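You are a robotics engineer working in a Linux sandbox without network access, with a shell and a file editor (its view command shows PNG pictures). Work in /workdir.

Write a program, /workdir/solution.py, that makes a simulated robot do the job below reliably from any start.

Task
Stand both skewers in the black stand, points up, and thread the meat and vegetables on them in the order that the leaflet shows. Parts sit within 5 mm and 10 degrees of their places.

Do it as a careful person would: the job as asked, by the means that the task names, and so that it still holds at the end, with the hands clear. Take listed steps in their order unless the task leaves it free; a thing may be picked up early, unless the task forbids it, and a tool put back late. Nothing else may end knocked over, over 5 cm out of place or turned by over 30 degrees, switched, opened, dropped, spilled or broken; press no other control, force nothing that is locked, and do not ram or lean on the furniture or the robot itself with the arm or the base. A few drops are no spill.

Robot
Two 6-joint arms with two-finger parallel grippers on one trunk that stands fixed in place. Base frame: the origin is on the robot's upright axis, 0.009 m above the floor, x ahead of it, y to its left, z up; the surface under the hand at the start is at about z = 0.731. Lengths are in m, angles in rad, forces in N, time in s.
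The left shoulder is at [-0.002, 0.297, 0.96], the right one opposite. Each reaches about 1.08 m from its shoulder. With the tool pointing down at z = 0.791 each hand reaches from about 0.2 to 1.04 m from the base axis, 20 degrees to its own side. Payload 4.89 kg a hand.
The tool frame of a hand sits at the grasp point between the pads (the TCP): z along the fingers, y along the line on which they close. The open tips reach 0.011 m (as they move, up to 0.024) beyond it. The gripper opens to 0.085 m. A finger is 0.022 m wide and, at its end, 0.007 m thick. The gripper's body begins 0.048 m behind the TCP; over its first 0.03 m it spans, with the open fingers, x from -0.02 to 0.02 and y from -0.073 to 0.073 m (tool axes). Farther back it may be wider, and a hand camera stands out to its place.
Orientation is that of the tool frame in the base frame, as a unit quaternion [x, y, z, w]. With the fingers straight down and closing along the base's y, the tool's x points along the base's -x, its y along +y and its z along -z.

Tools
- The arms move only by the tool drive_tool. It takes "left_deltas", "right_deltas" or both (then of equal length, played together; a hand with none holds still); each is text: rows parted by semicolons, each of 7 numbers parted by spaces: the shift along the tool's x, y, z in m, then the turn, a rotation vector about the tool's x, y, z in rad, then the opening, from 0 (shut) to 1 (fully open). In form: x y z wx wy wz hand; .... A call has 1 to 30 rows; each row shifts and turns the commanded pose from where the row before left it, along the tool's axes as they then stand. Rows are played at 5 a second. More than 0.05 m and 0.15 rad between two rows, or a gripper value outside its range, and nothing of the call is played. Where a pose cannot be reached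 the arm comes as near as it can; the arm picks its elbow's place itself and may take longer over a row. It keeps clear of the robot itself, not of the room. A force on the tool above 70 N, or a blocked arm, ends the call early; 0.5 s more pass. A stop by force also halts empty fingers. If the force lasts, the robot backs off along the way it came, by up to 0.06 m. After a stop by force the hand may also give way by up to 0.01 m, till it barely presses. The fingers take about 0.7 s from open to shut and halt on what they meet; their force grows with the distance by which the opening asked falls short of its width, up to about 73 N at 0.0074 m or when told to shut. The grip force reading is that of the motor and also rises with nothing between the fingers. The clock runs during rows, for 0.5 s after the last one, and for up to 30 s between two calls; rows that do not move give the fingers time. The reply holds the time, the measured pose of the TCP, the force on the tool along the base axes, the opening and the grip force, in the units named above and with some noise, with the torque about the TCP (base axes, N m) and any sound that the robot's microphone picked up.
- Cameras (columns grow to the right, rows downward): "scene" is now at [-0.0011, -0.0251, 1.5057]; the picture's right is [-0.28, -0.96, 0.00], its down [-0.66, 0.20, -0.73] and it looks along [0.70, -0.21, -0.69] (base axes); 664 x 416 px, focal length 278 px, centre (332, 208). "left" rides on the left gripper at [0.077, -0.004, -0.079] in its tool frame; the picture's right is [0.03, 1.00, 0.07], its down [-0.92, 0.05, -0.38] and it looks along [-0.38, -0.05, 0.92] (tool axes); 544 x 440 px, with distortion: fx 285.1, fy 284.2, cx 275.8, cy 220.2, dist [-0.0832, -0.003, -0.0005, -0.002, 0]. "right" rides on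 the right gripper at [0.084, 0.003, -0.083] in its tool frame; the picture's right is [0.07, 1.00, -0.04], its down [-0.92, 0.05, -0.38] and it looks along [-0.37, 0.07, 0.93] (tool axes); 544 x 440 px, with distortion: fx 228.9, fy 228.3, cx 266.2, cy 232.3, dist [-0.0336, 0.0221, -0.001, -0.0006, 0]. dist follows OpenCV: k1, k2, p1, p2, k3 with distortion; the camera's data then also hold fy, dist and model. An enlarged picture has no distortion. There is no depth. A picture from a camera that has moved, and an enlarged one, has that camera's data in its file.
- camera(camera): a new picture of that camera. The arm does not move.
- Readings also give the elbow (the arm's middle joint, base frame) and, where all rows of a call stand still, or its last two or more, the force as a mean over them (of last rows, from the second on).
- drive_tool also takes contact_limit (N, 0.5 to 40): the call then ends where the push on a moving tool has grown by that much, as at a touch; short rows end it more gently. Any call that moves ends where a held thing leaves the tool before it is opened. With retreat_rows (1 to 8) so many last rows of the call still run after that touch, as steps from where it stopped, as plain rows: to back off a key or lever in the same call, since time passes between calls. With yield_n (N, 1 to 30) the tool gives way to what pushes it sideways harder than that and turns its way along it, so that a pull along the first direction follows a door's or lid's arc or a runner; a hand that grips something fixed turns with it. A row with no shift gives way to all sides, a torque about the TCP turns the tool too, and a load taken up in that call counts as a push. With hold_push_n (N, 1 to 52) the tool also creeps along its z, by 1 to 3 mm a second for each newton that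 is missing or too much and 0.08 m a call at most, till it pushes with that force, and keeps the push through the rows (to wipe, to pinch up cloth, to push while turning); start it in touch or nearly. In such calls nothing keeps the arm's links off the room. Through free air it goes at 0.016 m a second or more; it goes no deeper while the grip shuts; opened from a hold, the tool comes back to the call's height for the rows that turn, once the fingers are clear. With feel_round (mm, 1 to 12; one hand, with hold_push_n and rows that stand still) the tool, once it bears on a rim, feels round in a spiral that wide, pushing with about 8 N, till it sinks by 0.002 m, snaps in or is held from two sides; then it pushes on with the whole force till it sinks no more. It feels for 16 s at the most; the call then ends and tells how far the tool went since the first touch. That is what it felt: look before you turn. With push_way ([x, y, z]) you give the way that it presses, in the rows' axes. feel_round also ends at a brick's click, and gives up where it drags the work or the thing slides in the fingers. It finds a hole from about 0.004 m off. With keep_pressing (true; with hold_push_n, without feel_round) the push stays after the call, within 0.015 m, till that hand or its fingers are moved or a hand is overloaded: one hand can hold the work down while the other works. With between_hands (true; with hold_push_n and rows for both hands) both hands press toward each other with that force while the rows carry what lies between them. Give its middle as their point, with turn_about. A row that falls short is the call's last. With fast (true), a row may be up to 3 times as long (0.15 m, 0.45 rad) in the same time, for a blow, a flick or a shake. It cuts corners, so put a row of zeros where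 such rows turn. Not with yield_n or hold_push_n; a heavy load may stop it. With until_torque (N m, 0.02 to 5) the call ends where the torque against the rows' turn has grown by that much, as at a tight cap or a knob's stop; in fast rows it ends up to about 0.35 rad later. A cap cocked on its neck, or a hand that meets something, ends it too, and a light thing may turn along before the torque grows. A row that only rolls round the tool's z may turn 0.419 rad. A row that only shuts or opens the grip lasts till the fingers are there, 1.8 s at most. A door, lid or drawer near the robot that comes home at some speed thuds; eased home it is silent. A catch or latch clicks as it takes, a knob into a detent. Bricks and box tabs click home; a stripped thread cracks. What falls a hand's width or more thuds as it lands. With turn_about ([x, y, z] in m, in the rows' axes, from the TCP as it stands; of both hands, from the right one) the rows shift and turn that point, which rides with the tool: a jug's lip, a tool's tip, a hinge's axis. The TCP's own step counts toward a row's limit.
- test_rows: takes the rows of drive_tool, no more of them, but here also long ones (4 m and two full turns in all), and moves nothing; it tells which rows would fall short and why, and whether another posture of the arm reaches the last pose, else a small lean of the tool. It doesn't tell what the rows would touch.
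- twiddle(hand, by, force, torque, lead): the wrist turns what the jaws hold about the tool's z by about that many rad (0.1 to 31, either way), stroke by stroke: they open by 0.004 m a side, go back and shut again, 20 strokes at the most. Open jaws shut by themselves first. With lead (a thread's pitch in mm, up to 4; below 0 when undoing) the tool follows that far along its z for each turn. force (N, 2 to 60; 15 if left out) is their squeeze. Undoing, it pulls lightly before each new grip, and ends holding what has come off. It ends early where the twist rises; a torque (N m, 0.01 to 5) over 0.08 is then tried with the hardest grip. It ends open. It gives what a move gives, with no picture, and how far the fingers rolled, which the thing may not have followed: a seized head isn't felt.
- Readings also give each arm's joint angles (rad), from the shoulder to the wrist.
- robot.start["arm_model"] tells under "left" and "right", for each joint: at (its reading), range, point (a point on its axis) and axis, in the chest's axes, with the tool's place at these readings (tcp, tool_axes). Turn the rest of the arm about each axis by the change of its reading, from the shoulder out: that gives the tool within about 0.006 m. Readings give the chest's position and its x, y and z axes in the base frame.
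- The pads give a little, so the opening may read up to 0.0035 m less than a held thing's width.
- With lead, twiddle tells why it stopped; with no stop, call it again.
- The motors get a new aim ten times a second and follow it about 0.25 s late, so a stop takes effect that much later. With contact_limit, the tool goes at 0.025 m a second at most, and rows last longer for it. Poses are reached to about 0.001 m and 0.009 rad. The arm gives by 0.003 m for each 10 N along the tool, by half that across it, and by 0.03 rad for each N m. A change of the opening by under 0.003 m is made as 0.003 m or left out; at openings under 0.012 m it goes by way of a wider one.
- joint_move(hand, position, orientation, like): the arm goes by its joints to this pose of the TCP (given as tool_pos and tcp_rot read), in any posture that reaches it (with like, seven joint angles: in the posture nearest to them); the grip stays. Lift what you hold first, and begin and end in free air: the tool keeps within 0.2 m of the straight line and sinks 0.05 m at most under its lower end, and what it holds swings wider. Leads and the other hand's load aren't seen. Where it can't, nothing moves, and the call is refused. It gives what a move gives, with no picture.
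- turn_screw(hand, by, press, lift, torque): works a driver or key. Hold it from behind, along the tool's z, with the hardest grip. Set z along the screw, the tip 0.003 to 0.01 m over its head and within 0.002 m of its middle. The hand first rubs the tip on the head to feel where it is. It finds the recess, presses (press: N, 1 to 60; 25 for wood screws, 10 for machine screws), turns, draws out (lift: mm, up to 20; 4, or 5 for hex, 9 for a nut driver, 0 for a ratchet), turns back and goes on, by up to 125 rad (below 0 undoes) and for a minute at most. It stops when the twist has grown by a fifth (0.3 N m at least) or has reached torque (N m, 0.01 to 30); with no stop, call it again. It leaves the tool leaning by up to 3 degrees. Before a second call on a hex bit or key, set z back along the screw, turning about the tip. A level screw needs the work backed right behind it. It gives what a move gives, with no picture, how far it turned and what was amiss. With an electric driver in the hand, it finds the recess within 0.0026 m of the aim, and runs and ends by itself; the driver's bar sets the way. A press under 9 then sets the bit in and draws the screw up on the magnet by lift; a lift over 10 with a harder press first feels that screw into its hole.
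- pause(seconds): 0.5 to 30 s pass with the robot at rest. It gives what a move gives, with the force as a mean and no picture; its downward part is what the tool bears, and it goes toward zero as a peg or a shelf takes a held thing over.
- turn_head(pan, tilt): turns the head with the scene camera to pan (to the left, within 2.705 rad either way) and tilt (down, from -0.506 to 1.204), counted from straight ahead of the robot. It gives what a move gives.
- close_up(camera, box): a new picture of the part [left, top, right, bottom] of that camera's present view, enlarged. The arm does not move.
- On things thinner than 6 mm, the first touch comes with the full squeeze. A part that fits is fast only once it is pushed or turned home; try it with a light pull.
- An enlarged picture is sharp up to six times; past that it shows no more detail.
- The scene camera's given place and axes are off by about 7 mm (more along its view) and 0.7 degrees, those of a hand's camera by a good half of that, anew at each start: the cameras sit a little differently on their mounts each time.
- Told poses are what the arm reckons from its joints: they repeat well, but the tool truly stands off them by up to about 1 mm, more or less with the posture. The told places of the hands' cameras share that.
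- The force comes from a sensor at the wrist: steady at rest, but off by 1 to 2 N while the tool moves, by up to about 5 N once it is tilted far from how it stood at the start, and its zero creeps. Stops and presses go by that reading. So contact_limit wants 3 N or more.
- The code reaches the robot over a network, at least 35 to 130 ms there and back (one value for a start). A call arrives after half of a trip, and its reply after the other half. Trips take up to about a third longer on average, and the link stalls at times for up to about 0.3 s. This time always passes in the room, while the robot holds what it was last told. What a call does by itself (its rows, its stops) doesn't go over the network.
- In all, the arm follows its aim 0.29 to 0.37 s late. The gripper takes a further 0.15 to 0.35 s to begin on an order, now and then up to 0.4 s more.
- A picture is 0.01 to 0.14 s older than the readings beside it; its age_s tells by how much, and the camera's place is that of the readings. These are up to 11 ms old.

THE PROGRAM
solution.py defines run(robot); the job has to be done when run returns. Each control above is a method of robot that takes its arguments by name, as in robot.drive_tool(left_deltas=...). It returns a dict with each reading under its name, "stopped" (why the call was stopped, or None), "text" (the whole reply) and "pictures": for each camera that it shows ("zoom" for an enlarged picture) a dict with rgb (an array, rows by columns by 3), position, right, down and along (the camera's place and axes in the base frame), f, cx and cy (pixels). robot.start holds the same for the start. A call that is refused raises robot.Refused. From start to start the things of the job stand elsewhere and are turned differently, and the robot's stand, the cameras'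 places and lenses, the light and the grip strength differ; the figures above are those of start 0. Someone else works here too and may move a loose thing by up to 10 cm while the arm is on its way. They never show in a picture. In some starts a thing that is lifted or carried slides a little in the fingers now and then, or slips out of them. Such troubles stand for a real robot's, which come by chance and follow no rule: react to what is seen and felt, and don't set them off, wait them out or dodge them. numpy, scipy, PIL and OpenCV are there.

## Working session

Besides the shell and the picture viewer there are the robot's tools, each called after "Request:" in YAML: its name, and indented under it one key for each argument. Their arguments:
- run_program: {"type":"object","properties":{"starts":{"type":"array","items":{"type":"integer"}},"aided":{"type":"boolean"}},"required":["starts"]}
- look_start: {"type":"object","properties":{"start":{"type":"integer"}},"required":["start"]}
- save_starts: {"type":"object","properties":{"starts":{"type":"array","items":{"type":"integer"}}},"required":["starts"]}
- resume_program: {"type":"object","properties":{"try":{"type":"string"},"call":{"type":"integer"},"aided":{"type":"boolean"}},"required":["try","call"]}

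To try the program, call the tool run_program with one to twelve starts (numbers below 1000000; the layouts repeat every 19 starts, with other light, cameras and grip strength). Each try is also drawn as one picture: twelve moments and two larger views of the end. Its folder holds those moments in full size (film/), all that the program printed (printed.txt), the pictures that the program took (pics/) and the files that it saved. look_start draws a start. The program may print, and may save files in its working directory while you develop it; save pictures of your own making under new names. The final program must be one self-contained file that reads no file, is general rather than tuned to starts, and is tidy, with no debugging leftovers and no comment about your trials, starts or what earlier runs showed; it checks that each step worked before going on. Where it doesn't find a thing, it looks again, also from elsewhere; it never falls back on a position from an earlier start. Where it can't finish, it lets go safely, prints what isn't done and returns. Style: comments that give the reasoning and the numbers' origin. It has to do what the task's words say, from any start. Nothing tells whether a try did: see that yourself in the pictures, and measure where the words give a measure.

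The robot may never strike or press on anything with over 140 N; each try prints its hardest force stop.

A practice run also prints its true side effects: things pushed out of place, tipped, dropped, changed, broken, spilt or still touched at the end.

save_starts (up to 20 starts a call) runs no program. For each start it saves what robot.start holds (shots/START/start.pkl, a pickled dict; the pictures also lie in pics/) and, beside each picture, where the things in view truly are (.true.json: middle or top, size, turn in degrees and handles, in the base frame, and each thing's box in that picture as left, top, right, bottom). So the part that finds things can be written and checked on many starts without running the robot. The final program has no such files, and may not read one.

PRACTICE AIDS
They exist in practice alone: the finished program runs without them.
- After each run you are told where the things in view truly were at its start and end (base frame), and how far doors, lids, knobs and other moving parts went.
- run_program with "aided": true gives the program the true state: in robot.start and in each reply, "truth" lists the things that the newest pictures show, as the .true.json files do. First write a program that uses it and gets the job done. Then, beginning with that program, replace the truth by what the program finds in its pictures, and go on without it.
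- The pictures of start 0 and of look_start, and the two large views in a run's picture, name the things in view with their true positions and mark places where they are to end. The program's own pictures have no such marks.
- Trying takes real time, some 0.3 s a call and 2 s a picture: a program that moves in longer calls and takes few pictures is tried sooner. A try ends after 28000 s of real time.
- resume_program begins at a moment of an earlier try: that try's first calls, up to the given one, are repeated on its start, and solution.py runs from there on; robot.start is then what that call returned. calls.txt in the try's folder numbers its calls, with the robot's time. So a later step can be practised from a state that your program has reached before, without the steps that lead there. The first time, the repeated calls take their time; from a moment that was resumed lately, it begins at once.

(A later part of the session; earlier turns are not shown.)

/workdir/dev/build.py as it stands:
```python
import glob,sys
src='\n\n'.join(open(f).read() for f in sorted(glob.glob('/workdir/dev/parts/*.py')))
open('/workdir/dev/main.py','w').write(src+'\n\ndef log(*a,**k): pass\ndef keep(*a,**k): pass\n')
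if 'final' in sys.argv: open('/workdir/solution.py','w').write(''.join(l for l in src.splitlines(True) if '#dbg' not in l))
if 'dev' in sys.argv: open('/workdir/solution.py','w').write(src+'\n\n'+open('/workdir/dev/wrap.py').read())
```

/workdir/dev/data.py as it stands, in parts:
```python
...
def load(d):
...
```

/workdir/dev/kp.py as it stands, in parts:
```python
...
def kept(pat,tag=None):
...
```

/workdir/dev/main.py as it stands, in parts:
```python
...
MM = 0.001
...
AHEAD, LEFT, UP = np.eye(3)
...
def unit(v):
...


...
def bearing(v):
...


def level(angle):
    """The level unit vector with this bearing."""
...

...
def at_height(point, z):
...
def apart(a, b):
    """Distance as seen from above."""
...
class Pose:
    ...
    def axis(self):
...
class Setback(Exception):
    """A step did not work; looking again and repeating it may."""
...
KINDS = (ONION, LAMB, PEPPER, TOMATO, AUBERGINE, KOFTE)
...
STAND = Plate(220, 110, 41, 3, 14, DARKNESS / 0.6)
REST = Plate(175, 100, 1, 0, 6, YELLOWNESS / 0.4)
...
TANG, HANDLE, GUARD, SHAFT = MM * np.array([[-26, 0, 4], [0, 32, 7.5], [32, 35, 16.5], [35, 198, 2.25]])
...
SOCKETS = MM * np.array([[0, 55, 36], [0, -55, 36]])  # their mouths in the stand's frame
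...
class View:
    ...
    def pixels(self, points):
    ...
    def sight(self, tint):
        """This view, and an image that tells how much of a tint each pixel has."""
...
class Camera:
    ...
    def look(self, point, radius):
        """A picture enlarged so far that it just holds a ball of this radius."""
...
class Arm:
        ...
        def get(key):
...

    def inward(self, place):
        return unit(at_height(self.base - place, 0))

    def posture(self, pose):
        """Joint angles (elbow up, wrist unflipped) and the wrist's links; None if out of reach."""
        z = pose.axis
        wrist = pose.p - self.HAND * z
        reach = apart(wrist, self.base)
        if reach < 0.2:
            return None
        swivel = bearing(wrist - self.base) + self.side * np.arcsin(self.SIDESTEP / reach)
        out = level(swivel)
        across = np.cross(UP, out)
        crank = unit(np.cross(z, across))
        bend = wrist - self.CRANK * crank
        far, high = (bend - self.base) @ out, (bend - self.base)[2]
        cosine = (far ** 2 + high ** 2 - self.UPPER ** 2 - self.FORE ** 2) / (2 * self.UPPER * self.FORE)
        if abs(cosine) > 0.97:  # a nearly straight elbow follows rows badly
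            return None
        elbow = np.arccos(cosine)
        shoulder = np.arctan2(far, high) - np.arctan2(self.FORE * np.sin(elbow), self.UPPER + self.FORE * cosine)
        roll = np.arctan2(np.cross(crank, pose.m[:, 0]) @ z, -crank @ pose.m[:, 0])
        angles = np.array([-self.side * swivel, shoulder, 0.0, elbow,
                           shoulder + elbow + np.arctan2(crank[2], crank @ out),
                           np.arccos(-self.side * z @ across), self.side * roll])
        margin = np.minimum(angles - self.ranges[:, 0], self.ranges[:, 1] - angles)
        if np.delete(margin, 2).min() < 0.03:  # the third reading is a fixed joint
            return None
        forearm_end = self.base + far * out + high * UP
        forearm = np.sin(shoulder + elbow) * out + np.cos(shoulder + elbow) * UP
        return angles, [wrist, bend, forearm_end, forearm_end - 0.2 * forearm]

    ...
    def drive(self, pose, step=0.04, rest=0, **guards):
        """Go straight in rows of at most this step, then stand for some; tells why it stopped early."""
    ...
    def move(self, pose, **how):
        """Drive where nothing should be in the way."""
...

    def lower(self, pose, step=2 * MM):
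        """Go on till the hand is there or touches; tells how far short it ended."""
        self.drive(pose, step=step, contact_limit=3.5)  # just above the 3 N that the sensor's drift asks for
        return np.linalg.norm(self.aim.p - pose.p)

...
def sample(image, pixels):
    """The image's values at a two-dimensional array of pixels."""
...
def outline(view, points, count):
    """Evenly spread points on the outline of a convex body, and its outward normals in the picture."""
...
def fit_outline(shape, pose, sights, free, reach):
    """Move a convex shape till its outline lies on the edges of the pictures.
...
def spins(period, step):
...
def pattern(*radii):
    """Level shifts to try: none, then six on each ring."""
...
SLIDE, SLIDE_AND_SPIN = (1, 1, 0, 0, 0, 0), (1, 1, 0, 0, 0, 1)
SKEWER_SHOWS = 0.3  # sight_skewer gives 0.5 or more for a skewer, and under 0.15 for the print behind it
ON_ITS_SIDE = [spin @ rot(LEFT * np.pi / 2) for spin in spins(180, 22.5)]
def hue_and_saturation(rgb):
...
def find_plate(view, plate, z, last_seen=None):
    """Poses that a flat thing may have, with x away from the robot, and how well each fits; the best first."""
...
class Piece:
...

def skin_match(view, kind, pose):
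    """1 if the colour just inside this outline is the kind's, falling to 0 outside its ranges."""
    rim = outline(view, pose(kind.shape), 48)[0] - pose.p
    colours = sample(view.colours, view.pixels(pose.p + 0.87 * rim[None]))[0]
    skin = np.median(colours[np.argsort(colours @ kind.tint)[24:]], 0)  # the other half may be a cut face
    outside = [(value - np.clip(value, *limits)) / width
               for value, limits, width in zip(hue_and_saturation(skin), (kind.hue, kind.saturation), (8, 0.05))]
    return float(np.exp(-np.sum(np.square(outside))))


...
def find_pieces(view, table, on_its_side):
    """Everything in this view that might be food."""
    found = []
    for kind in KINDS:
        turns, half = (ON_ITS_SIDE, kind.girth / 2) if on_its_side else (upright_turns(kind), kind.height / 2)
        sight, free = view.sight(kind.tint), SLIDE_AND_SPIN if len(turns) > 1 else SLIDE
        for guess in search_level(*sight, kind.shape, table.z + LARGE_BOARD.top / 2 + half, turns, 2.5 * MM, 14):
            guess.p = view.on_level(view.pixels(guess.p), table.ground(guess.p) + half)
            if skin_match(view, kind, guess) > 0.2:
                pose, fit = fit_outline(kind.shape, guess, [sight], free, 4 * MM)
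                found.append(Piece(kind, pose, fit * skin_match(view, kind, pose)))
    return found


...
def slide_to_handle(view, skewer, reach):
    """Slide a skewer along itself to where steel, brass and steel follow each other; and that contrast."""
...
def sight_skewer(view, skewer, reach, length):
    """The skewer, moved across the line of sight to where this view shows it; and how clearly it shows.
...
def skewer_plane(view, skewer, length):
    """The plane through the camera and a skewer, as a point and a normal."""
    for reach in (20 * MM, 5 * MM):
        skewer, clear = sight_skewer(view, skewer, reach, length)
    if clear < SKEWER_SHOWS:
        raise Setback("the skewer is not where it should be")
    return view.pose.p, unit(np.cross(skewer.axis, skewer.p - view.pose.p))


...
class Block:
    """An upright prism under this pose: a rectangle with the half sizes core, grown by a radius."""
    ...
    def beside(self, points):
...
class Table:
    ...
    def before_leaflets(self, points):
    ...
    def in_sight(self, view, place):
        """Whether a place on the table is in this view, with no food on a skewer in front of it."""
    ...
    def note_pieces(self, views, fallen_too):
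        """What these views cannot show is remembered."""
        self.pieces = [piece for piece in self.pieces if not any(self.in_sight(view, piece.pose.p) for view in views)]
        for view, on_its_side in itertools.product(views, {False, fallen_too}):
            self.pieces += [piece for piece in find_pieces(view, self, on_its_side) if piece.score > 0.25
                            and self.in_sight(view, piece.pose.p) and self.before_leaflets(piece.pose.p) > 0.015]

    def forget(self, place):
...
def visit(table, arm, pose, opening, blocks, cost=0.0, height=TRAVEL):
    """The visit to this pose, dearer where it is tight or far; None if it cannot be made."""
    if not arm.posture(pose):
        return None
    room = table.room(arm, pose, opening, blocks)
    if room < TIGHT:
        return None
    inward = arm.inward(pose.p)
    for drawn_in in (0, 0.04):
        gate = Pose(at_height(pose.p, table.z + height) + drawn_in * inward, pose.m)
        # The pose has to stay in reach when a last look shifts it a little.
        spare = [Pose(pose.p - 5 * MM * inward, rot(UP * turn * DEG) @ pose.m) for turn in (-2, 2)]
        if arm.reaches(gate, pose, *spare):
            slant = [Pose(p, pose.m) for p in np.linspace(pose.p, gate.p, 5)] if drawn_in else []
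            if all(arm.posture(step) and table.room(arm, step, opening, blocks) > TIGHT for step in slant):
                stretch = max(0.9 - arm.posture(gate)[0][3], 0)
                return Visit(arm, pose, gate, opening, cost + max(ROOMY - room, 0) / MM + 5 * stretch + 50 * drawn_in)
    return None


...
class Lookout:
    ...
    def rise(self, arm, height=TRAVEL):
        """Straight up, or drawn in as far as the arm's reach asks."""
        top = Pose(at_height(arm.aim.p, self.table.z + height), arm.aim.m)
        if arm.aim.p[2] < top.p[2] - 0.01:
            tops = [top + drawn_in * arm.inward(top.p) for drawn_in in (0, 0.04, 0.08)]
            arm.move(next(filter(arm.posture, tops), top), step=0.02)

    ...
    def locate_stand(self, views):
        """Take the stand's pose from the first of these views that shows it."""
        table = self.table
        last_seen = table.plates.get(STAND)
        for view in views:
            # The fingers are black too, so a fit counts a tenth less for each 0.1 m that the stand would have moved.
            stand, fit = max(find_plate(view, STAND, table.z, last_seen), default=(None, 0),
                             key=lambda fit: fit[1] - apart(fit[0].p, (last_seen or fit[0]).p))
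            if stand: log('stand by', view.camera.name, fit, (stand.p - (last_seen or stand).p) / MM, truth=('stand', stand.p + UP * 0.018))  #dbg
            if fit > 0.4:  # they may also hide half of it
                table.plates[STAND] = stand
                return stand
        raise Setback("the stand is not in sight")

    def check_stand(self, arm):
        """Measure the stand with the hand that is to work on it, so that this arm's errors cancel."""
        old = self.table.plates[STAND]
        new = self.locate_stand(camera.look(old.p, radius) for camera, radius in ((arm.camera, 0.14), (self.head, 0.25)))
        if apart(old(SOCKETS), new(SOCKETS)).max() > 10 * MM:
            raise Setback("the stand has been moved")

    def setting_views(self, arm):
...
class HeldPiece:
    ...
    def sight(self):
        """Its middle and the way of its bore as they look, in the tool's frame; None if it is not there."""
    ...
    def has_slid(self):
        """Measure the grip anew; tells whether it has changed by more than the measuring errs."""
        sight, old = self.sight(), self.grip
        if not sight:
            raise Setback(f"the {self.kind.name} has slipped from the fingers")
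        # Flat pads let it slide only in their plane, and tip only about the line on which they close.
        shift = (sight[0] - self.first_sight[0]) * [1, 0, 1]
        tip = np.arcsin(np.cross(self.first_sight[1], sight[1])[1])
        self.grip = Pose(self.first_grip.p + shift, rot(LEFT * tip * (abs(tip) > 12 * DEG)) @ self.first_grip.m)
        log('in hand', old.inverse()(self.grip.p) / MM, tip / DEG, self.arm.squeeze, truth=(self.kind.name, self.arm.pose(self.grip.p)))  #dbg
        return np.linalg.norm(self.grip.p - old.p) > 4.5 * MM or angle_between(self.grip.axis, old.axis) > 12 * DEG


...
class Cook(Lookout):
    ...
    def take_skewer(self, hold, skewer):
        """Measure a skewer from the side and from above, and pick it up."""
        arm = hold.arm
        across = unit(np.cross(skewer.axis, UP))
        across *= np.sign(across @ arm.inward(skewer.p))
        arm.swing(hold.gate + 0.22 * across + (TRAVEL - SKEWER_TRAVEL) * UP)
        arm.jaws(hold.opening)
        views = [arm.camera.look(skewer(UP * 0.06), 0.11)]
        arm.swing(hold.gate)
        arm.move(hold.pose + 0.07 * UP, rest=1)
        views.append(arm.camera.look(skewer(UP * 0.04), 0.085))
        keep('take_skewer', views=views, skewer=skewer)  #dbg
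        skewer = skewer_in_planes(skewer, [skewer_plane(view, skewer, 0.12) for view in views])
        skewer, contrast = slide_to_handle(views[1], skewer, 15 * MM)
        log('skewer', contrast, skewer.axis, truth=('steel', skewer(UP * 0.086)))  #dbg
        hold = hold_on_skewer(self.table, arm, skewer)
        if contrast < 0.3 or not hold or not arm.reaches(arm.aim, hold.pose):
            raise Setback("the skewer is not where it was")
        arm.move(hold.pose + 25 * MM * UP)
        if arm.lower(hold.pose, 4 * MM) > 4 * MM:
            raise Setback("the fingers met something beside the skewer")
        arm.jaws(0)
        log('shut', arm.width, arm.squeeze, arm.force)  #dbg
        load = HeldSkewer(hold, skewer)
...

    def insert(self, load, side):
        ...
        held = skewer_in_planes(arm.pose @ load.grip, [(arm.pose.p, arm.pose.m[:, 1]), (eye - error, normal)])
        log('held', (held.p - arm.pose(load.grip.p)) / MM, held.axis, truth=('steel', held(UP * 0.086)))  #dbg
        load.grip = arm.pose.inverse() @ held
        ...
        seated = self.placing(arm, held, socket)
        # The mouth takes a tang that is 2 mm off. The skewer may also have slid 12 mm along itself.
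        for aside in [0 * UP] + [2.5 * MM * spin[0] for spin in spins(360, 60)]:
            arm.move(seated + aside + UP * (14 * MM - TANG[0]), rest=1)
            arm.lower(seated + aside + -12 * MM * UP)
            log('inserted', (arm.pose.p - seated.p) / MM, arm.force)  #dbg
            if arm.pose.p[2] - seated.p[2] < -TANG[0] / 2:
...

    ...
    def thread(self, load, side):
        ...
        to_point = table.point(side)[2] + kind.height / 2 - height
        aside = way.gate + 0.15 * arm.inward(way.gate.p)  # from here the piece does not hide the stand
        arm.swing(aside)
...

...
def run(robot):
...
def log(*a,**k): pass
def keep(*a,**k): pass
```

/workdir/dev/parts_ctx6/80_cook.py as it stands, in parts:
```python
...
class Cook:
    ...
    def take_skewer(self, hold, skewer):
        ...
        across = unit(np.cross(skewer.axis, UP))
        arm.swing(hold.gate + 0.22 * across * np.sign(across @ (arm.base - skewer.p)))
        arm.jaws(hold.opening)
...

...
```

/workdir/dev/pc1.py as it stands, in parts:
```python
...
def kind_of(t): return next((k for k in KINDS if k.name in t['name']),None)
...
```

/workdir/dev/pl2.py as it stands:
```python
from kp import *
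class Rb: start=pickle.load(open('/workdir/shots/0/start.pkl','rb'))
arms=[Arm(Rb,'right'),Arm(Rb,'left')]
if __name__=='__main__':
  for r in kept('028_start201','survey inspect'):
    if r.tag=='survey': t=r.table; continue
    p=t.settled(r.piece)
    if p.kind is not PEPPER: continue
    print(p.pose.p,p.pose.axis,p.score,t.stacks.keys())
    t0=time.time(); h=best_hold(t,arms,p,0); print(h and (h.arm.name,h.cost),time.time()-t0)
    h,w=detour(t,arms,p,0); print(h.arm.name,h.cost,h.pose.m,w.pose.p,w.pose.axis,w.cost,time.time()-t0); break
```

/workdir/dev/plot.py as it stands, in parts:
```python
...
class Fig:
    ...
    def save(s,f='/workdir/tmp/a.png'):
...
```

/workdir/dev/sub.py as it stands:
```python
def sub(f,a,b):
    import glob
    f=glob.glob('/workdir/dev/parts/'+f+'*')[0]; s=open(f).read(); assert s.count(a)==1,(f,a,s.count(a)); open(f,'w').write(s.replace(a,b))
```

```bash
cd /workdir/dev; python - <<'E'
from sub import sub
sub('50','''    for reach in (20 * MM, 5 * MM):
        skewer, clear = sight_skewer(view, skewer, reach, length)
''','''    skewer = slide_to_handle(view, sight_skewer(view, skewer, 20 * MM, length)[0], 15 * MM)[0]
    skewer, clear = sight_skewer(view, skewer, 5 * MM, length)
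''')
sub('50','''SKEWER_SHOWS = 0.3  # sight_skewer gives 0.5 or more for a skewer, and under 0.15 for the print behind it''','''SKEWER_SHOWS = 0.3  # sight_skewer gives over 0.4 for a skewer, and under 0.2 for the print behind it''')
# inward
sub('20','''    def inward(self, place):
        return unit(at_height(self.base - place, 0))

    def posture(self, pose):
        """Joint angles (elbow up, wrist unflipped) and the wrist's links; None if out of reach."""
        z = pose.axis
        wrist = pose.p - self.HAND * z
        reach = apart(wrist, self.base)
        if reach < 0.2:
            return None
        swivel = bearing(wrist - self.base) + self.side * np.arcsin(self.SIDESTEP / reach)
        out = level(swivel)
        across''','''    def inward(self, pose):
        """The level way back along the arm's plane. Going that way leaves the wrist's roll as it is."""
        wrist = pose.p - self.HAND * pose.axis
        sidestep = np.arcsin(min(self.SIDESTEP / apart(wrist, self.base), 1))
        return -level(bearing(wrist - self.base) + self.side * sidestep)

    def posture(self, pose):
        """Joint angles (elbow up, wrist unflipped) and the wrist's links; None if out of reach."""
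        z, out = pose.axis, -self.inward(pose)
        wrist = pose.p - self.HAND * z
        if apart(wrist, self.base) < 0.2:
            return None
        across''')
sub('20','''[-self.side * swivel, shoulder''','''[-self.side * bearing(out), shoulder''')
sub('20','''    def lower(self, pose, step=2 * MM):
        """Go on till the hand is there or touches; tells how far short it ended."""
        self.drive(pose, step=step, contact_limit=3.5)  # just above the 3 N that the sensor's drift asks for
''','''    def lower(self, pose, step=2 * MM, force=3.5):
        """Go on till the hand is there or touches (the sensor drifts by 3 N); tells how far short it ended."""
        self.drive(pose, step=step, contact_limit=force)
''')
sub('70','inward = arm.inward(pose.p)','inward = arm.inward(pose)')
sub('75','arm.inward(top.p)','arm.inward(top)')
sub('80','across @ arm.inward(skewer.p)','across @ (arm.base - skewer.p)')
sub('80','''way.gate + 0.15 * arm.inward(way.gate.p)''','''way.gate + 0.19 * arm.inward(way.gate)''')
# stand
sub('75','''        """Take the stand's pose from the first of these views that shows it."""
        table = self.table
        last_seen = table.plates.get(STAND)
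        for view in views:
            # The fingers are black too, so a fit counts a tenth less for each 0.1 m that the stand would have moved.
            stand, fit = max(find_plate(view, STAND, table.z, last_seen), default=(None, 0),
                             key=lambda fit: fit[1] - apart(fit[0].p, (last_seen or fit[0]).p))
            if stand: log('stand by', view.camera.name, fit, (stand.p - (last_seen or stand).p) / MM, truth=('stand', stand.p + UP * 0.018))  #dbg
            if fit > 0.4:  # they may also hide half of it
                table.plates[STAND] = stand
                return stand
        raise Setback("the stand is not in sight")

    def check_stand(self, arm):
        """Measure the stand with the hand that is to work on it, so that this arm's errors cancel."""
        old = self.table.plates[STAND]
        new = self.locate_stand(camera.look(old.p, radius) for camera, radius in ((arm.camera, 0.14), (self.head, 0.25)))
        if apart(old(SOCKETS), new(SOCKETS)).max() > 10 * MM:
            raise Setback("the stand has been moved")
''','''        """Take the stand's pose from the view that shows it best; no more are taken after a clear one."""
        table, stand, best = self.table, None, 0.35  # the hand may hide more than half of it
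        last_seen = table.plates.get(STAND)
        for view in views:
            for pose, fit in find_plate(view, STAND, table.z, last_seen):
                # The fingers are black too, so a fit counts a tenth less for each 0.1 m that the stand would have moved.
                fit -= apart(pose.p, (last_seen or pose).p)
                if fit > best:
                    stand, best = pose, fit
            if stand: log('stand by', view.camera.name, best, (stand.p - (last_seen or stand).p) / MM, truth=('stand', stand.p + UP * 0.018))  #dbg
            if best > 0.55:
                break
        if not stand:
            raise Setback("the stand is not in sight")
        table.plates[STAND] = stand
        return stand

    def check_stand(self, arm):
        """Measure the stand with the hand that is to work on it, so that this arm's errors cancel."""
        old = self.table.plates[STAND]
        close = arm.camera.look(old.p, 0.14)
        new = self.locate_stand([self.head.look(old.p, 0.25), close])
        if apart(old(SOCKETS), new(SOCKETS)).max() > 10 * MM:
            raise Setback("the stand has been moved")
        self.table.plates[STAND] = fit_outline(STAND.shape, new, [close.sight(STAND.tint)], SLIDE_AND_SPIN, 5 * MM)[0]
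        keep('stand', view=close, old=old, new=new, stand=self.table.plates[STAND])  #dbg
        log('stand by hand', fit_outline(STAND.shape, new, [close.sight(STAND.tint)], SLIDE_AND_SPIN, 5 * MM)[1], truth=('stand', self.table.plates[STAND].p + UP * 0.018))  #dbg
''')
# insert
sub('80','''        log('held', (held.p''','''        held = slide_to_handle(view, held, 15 * MM)[0]
        log('held', (held.p''')
sub('80','''        # The mouth takes a tang that is 2 mm off. The skewer may also have slid 12 mm along itself.
        for aside in [0 * UP] + [2.5 * MM * spin[0] for spin in spins(360, 60)]:
            arm.move(seated + aside + UP * (14 * MM - TANG[0]), rest=1)
            arm.lower(seated + aside + -12 * MM * UP)
''','''        # The socket's chamfer is 2 mm wide, and 10 N make the arm give by about that much.
        for aside in pattern(1.5 * MM, 3.5 * MM):
            arm.move(seated + aside + UP * (10 * MM - TANG[0]), rest=1)
            arm.lower(seated + aside + -10 * MM * UP, force=10)
''')
# slides
sub('78','''        shift = (sight[0] - self.first_sight[0]) * [1, 0, 1]
''','''        shift = (sight[0] - self.first_sight[0]) * [1, 0, 1]
        line = unit((self.arm.camera.mount.p - sight[0]) * [1, 0, 1])
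        if abs(shift @ line) < 6 * MM:  # its distance is judged from its size, and no better than this
            shift -= (shift @ line) * line
''')
E
python build.py; grep -n "inward" parts/*.py; cat > f1.py <<'E'
from kp import *
# false and true guesses in surveys
import collections
for r in kept('035*','survey'):
    t=r.table; hand=len(r.parts)>3
    T={ (x['name'],tuple(np.round(x['centre'],2))):x for v in r.parts+[r.wide] for x in v.truth or [] if kind_of(x)}.values()
    F=[(round(p.score,2),p.kind.name[:3],'L' if abs(p.pose.axis[2])<.5 else 'U',p.pose.p[:2].round(2).tolist()) for p in t.pieces if p.score>.38 and all(apart(p.pose.p,x['centre'])>.03 for x in T)]
    if F and T: print(r.run[-3:],int(r.t),'hand' if hand else '',sorted(F)[::-1][:6])
E
python f1.py | cut -c1-250 | awk '{k=$1 $3; if($3=="hand"||c[$1]++<2) print}'
```

```text
parts/20_robot.py:109:    def inward(self, pose):
parts/20_robot.py:117:        z, out = pose.axis, -self.inward(pose)
parts/70_plan.py:40:    inward = arm.inward(pose)
parts/70_plan.py:42:        gate = Pose(at_height(pose.p, table.z + height) + drawn_in * inward, pose.m)
parts/70_plan.py:44:        spare = [Pose(pose.p - 5 * MM * inward, rot(UP * turn * DEG) @ pose.m) for turn in (-2, 2)]
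parts/75_look.py:26:            tops = [top + drawn_in * arm.inward(top) for drawn_in in (0, 0.04, 0.08)]
parts/80_cook.py:218:        aside = way.gate + 0.19 * arm.inward(way.gate)  # from here the piece does not hide the stand
302 380 hand [(np.float64(0.51), 'aub', 'L', [1.01, 0.5]), (np.float64(0.5), 'aub', 'L', [0.72, -0.84]), (np.float64(0.49), 'aub', 'L', [0.67, -0.18]), (np.float64(0.48), 'kof', 'L', [0.67, -0.12]), (np.float64(0.48), 'aub', 'L', [0.75, -0.84]), (np.
302 512 hand [(np.float64(0.5), 'aub', 'L', [0.76, -0.84]), (np.float64(0.48), 'aub', 'L', [0.74, -0.04]), (np.float64(0.48), 'aub', 'L', [0.73, -0.84]), (np.float64(0.47), 'aub', 'L', [0.75, -0.84]), (np.float64(0.46), 'aub', 'L', [0.78, -0.84]), (n
303 360 hand [(np.float64(0.49), 'aub', 'L', [1.1, 0.43]), (np.float64(0.49), 'aub', 'L', [0.69, -0.29]), (np.float64(0.48), 'aub', 'L', [0.78, -0.17]), (np.float64(0.46), 'aub', 'L', [1.01, 0.36]), (np.float64(0.45), 'aub', 'L', [0.78, -0.16]), (np.
305 110  [(np.float64(0.39), 'lam', 'U', [0.99, -0.94]), (np.float64(0.39), 'kof', 'U', [0.67, 0.03]), (np.float64(0.39), 'aub', 'U', [0.97, -0.41]), (np.float64(0.38), 'kof', 'U', [0.7, -0.01])]
305 156  [(np.float64(0.38), 'lam', 'U', [0.99, -0.94]), (np.float64(0.38), 'aub', 'U', [0.97, -0.41])]
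307 112  [(np.float64(0.39), 'kof', 'U', [0.61, -0.13]), (np.float64(0.39), 'aub', 'U', [1.11, 0.42])]
307 156  [(np.float64(0.4), 'aub', 'U', [1.11, 0.42])]
308 98  [(np.float64(0.39), 'aub', 'U', [1.12, 0.35])]
308 142  [(np.float64(0.39), 'aub', 'U', [1.12, 0.35])]
309 262 hand [(np.float64(0.61), 'aub', 'L', [0.93, -0.75]), (np.float64(0.6), 'aub', 'L', [1.02, -0.75]), (np.float64(0.6), 'aub', 'L', [1.0, -0.75]), (np.float64(0.6), 'aub', 'L', [0.88, -0.76]), (np.float64(0.6), 'aub', 'L', [0.77, -0.77]), (np.fl
309 1325 hand [(np.float64(0.63), 'aub', 'L', [0.77, -0.77]), (np.float64(0.61), 'aub', 'L', [0.94, -0.75]), (np.float64(0.61), 'aub', 'L', [0.93, -0.76]), (np.float64(0.6), 'aub', 'L', [1.01, -0.75]), (np.float64(0.59), 'aub', 'L', [0.87, -0.76]), (
310 446  [(np.float64(0.41), 'lam', 'U', [1.01, 0.1])]
310 1152 hand [(np.float64(0.68), 'aub', 'L', [1.0, -0.83]), (np.float64(0.65), 'aub', 'L', [0.74, -0.82]), (np.float64(0.6), 'aub', 'L', [1.01, -0.83]), (np.float64(0.6), 'aub', 'L', [0.93, -0.83]), (np.float64(0.6), 'aub', 'L', [0.91, -0.83]), (np.
313 113  [(np.float64(0.39), 'aub', 'U', [1.08, 0.43])]
313 158  [(np.float64(0.38), 'aub', 'U', [1.08, 0.43])]
313 882 hand [(np.float64(0.49), 'aub', 'L', [1.11, 0.5]), (np.float64(0.49), 'aub', 'L', [0.92, 0.43]), (np.float64(0.45), 'aub', 'L', [1.07, 0.49]), (np.float64(0.43), 'aub', 'L', [0.66, -0.28]), (np.float64(0.42), 'aub', 'L', [1.02, 0.51]), (np.fl
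313 977 hand [(np.float64(0.49), 'aub', 'L', [1.02, 0.43]), (np.float64(0.48), 'aub', 'L', [1.11, 0.5]), (np.float64(0.45), 'aub', 'L', [1.08, 0.49]), (np.float64(0.44), 'aub', 'L', [0.6, -0.17]), (np.float64(0.39), 'aub', 'U', [1.08, 0.43]), (np.flo
313 1072 hand [(np.float64(0.58), 'aub', 'L', [1.03, 0.43]), (np.float64(0.49), 'aub', 'L', [1.11, 0.5]), (np.float64(0.48), 'aub', 'L', [0.92, 0.43]), (np.float64(0.44), 'aub', 'L', [1.07, 0.49]), (np.float64(0.39), 'aub', 'U', [1.08, 0.43])]
313 1169 hand [(np.float64(0.49), 'aub', 'L', [1.11, 0.5]), (np.float64(0.47), 'aub', 'L', [0.92, 0.43]), (np.float64(0.46), 'aub', 'L', [1.08, 0.49]), (np.float64(0.39), 'aub', 'L', [1.03, 0.52])]
313 1262 hand [(np.float64(0.48), 'aub', 'L', [1.11, 0.5]), (np.float64(0.48), 'aub', 'L', [0.92, 0.43]), (np.float64(0.45), 'aub', 'L', [1.08, 0.49]), (np.float64(0.41), 'aub', 'L', [0.66, -0.28]), (np.float64(0.39), 'aub', 'L', [1.03, 0.52]), (np.f
313 1355 hand [(np.float64(0.49), 'aub', 'L', [0.92, 0.43]), (np.float64(0.47), 'aub', 'L', [1.11, 0.5]), (np.float64(0.44), 'aub', 'L', [1.07, 0.49]), (np.float64(0.41), 'aub', 'L', [0.66, -0.28]), (np.float64(0.4), 'aub', 'L', [0.94, 0.3]), (np.flo
```

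```bash
cd /workdir/dev; cat > f2.py <<'E'
from kp import *
import collections
def encl(view,image,kind,pose):
    rim = outline(view, pose(kind.shape), 48)[0] - pose.p
    inside, outside = sample(image, view.pixels(pose.p + np.multiply.outer([0.87, 1.3], rim)))
    through = outside.reshape(2, -1).min(0).max()
    return np.percentile(inside,75)-through, np.percentile(inside,75)-np.percentile(outside,15)
D=[];n=collections.Counter()
for r in kept('035*','survey'):
    t=r.table; hand=len(r.parts)>3; n[r.run,hand]+=1
    if n[r.run,hand]>1: continue
    T={ (x['name'],tuple(np.round(x['centre'],2))):x for v in r.parts+[r.wide] for x in v.truth or [] if kind_of(x)}.values()
    for v in r.parts:
      for side in (0,1):
        for p in find_pieces(v,t,side):
            if p.score>.3 and t.in_sight(v,p.pose.p) and t.before_leaflets(p.pose.p)>.015:
                x=min(T,key=lambda x:apart(p.pose.p,x['centre'])); d=apart(p.pose.p,x['centre'])
                lab=0 if d>.035 else 1 if (d<.018 and kind_of(x) is p.kind and side==(60<x['tilt']<120)) else 2
                D.append((lab,KINDS.index(p.kind),side,v.camera.name!='scene',p.score,*encl(*v.sight(p.kind.tint),p.kind,p.pose),int(r.run[-3:]),*p.pose.p[:2],x['tilt']))
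np.save('f2.npy',np.array(D))
E
time python f2.py; python - <<'E'
import numpy as np
np.set_printoptions(precision=2,suppress=True,linewidth=200)
D=np.load('/workdir/dev/f2.npy'); q=D[:,5]/np.maximum(D[:,6],.01)
for k in range(6):
    for lab in (1,0):
        m=(D[:,0]==lab)&(D[:,1]==k)&(D[:,4]>.38)
        if m.any(): print(k,lab,m.sum(),'score',np.percentile(D[m,4],[0,5,50,95,100]),'ratio',np.percentile(q[m],[0,5,50,95,100]),'abs',np.percentile(D[m,5],[0,5,50,95,100]))
s=D[:,4]*np.clip(q/.6,0,1); m=D[:,0]==0; i=np.argsort(-s*m)[:14]; print(np.c_[s[i],D[i]])
E
```

```text
0 1 34 score [0.46 0.77 0.91 0.96 0.97] ratio [0.64 0.67 0.88 0.96 0.98] abs [0.37 0.53 0.86 1.13 1.22]
1 1 91 score [0.49 0.55 0.82 0.91 0.92] ratio [0.87 0.91 0.97 0.99 0.99] abs [0.83 1.1  1.66 2.41 2.7 ]
1 0 3 score [0.39 0.39 0.39 0.4  0.4 ] ratio [0.33 0.33 0.38 0.63 0.66] abs [0.36 0.38 0.56 0.61 0.62]
2 1 41 score [0.52 0.69 0.83 0.94 0.97] ratio [0.95 0.95 0.97 0.99 0.99] abs [0.97 1.24 1.72 2.08 2.32]
3 1 92 score [0.51 0.57 0.85 0.96 0.97] ratio [0.95 0.96 0.99 0.99 1.  ] abs [1.06 1.11 1.39 2.05 2.3 ]
4 1 78 score [0.38 0.49 0.8  0.94 0.96] ratio [0.32 0.51 0.81 0.88 0.9 ] abs [0.23 0.49 0.92 1.46 1.76]
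4 0 117 score [0.38 0.39 0.45 0.6  0.68] ratio [-0.11 -0.04  0.01  0.9   0.94] abs [-0.15 -0.06  0.01  1.2   1.35]
5 1 99 score [0.44 0.67 0.88 0.94 0.95] ratio [0.9  0.91 0.97 0.98 0.99] abs [0.82 1.05 1.31 1.81 1.99]
5 0 14 score [0.38 0.39 0.4  0.49 0.51] ratio [-0.18 -0.06  0.35  0.93  0.94] abs [-0.09 -0.02  0.45  1.17  1.4 ]
[[  0.49   0.     4.     1.     1.     0.49   1.21   1.31 303.     0.69  -0.29   0.  ]
 [  0.49   0.     5.     1.     0.     0.51   0.68   1.16 302.     0.72  -0.03   0.  ]
 [  0.49   0.     4.     1.     1.     0.49   1.16   1.23 302.     0.67  -0.18   0.  ]
 [  0.48   0.     4.     1.     1.     0.48   1.08   1.19 303.     0.78  -0.17   0.  ]
 [  0.47   0.     4.     1.     1.     0.47   0.82   1.13 302.     0.74  -0.04   0.  ]
 [  0.45   0.     4.     1.     1.     0.45   1.11   1.34 303.     0.78  -0.16   0.  ]
 [  0.45   0.     4.     1.     1.     0.45   1.27   1.58 302.     0.75  -0.04   0.  ]
 [  0.44   0.     5.     1.     0.     0.44   1.4    1.53 305.     0.71   0.07  28.  ]
 [  0.43   0.     4.     1.     1.     0.43   1.31   1.46 313.     0.66  -0.28   0.  ]
 [  0.42   0.     4.     1.     1.     0.42   1.18   1.44 303.     0.7   -0.16   0.  ]
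 [  0.42   0.     5.     1.     0.     0.42   1.06   1.31 308.     0.66  -0.33   0.  ]
 [  0.41   0.     4.     1.     1.     0.41   1.21   1.37 309.     0.74  -0.03   0.  ]
 [  0.41   0.     5.     1.     0.     0.41   0.95   1.38 308.     0.66  -0.33   0.  ]
 [  0.4    0.     5.     1.     1.     0.4    0.78   0.85 302.     0.74  -0.19   0.  ]]
real	1m0.967s
user	0m56.517s
sys	0m4.639s
```

```bash
cd /workdir/dev; python - <<'E'
from sub import sub
sub('50','''def skin_match(view, kind, pose):
    """1 if the colour just inside this outline is the kind's, falling to 0 outside its ranges."""
    rim = outline(view, pose(kind.shape), 48)[0] - pose.p
    colours = sample(view.colours, view.pixels(pose.p + 0.87 * rim[None]))[0]
    skin = np.median(colours[np.argsort(colours @ kind.tint)[24:]], 0)  # the other half may be a cut face
    outside = [(value - np.clip(value, *limits)) / width
               for value, limits, width in zip(hue_and_saturation(skin), (kind.hue, kind.saturation), (8, 0.05))]
    return float(np.exp(-np.sum(np.square(outside))))
''','''def ring_colours(view, kind, pose, size):
    """48 colours along a piece's outline, drawn at this part of its true size."""
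    rim = outline(view, pose(kind.shape), 48)[0] - pose.p
    return sample(view.colours, view.pixels(pose.p + size * rim[None]))[0]


def skin_match(view, kind, pose):
    """1 if the colour just inside this outline is the kind's, falling to 0 outside its ranges."""
    colours = ring_colours(view, kind, pose, 0.87)
    skin = np.median(colours[np.argsort(colours @ kind.tint)[24:]], 0)  # the other half may be a cut face
    outside = [(value - np.clip(value, *limits)) / width
               for value, limits, width in zip(hue_and_saturation(skin), (kind.hue, kind.saturation), (8, 0.05))]
    return float(np.exp(-np.sum(np.square(outside))))


def stands_alone(view, kind, pose):
    """1 if the kind's tint ends at this outline; 0 if it runs on to both sides, as along the table's edge."""
    inside, outside = (ring_colours(view, kind, pose, size) @ kind.tint for size in (0.87, 1.3))
    return float(np.clip((np.percentile(inside, 75) - outside.reshape(2, -1).min(0).max()) / 0.35, 0, 1))
''')
sub('50','''found.append(Piece(kind, pose, fit * skin_match(view, kind, pose)))''','''found.append(Piece(kind, pose, fit * skin_match(view, kind, pose) * stands_alone(view, kind, pose)))''')
sub('60','''            self.pieces += [piece for piece in find_pieces(view, self, on_its_side) if piece.score > 0.25
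                            and self.in_sight(view, piece.pose.p) and self.before_leaflets(piece.pose.p) > 0.015]
''','''            for piece in find_pieces(view, self, on_its_side):
                place = piece.pose.p
                if REST in self.plates and Block(self.plates[REST], 0, REST.core).beside(place) < 0.02:
                    piece.score -= 0.15  # its wooden bars can pass for food
                if piece.score > 0.25 and self.in_sight(view, place) and self.before_leaflets(place) > 0.005:
                    self.pieces.append(piece)
''')
E
python build.py dev
python -c "
for s in (306,312,313,314,315,316,317,318,319): print(s,s%19)"; python pl2.py 2>&1 | tail -8 | cut -c1-200
```

```text
306 2
312 8
313 9
314 10
315 11
316 12
317 13
318 14
319 15
[ 0.74 -0.27  0.76] [ 0.97 -0.26  0.  ] 0.6351551494600676 dict_keys([0])
('right', np.float64(11.102043452220121)) 0.21361494064331055
left 9.25855134891636 [[-0.73  0.26  0.63]
 [ 0.19  0.97 -0.17]
 [-0.66 -0.   -0.75]] [0.92 0.24 0.78] [ 0.63 -0.17 -0.75] 9.25855134891636 0.5375146865844727
```

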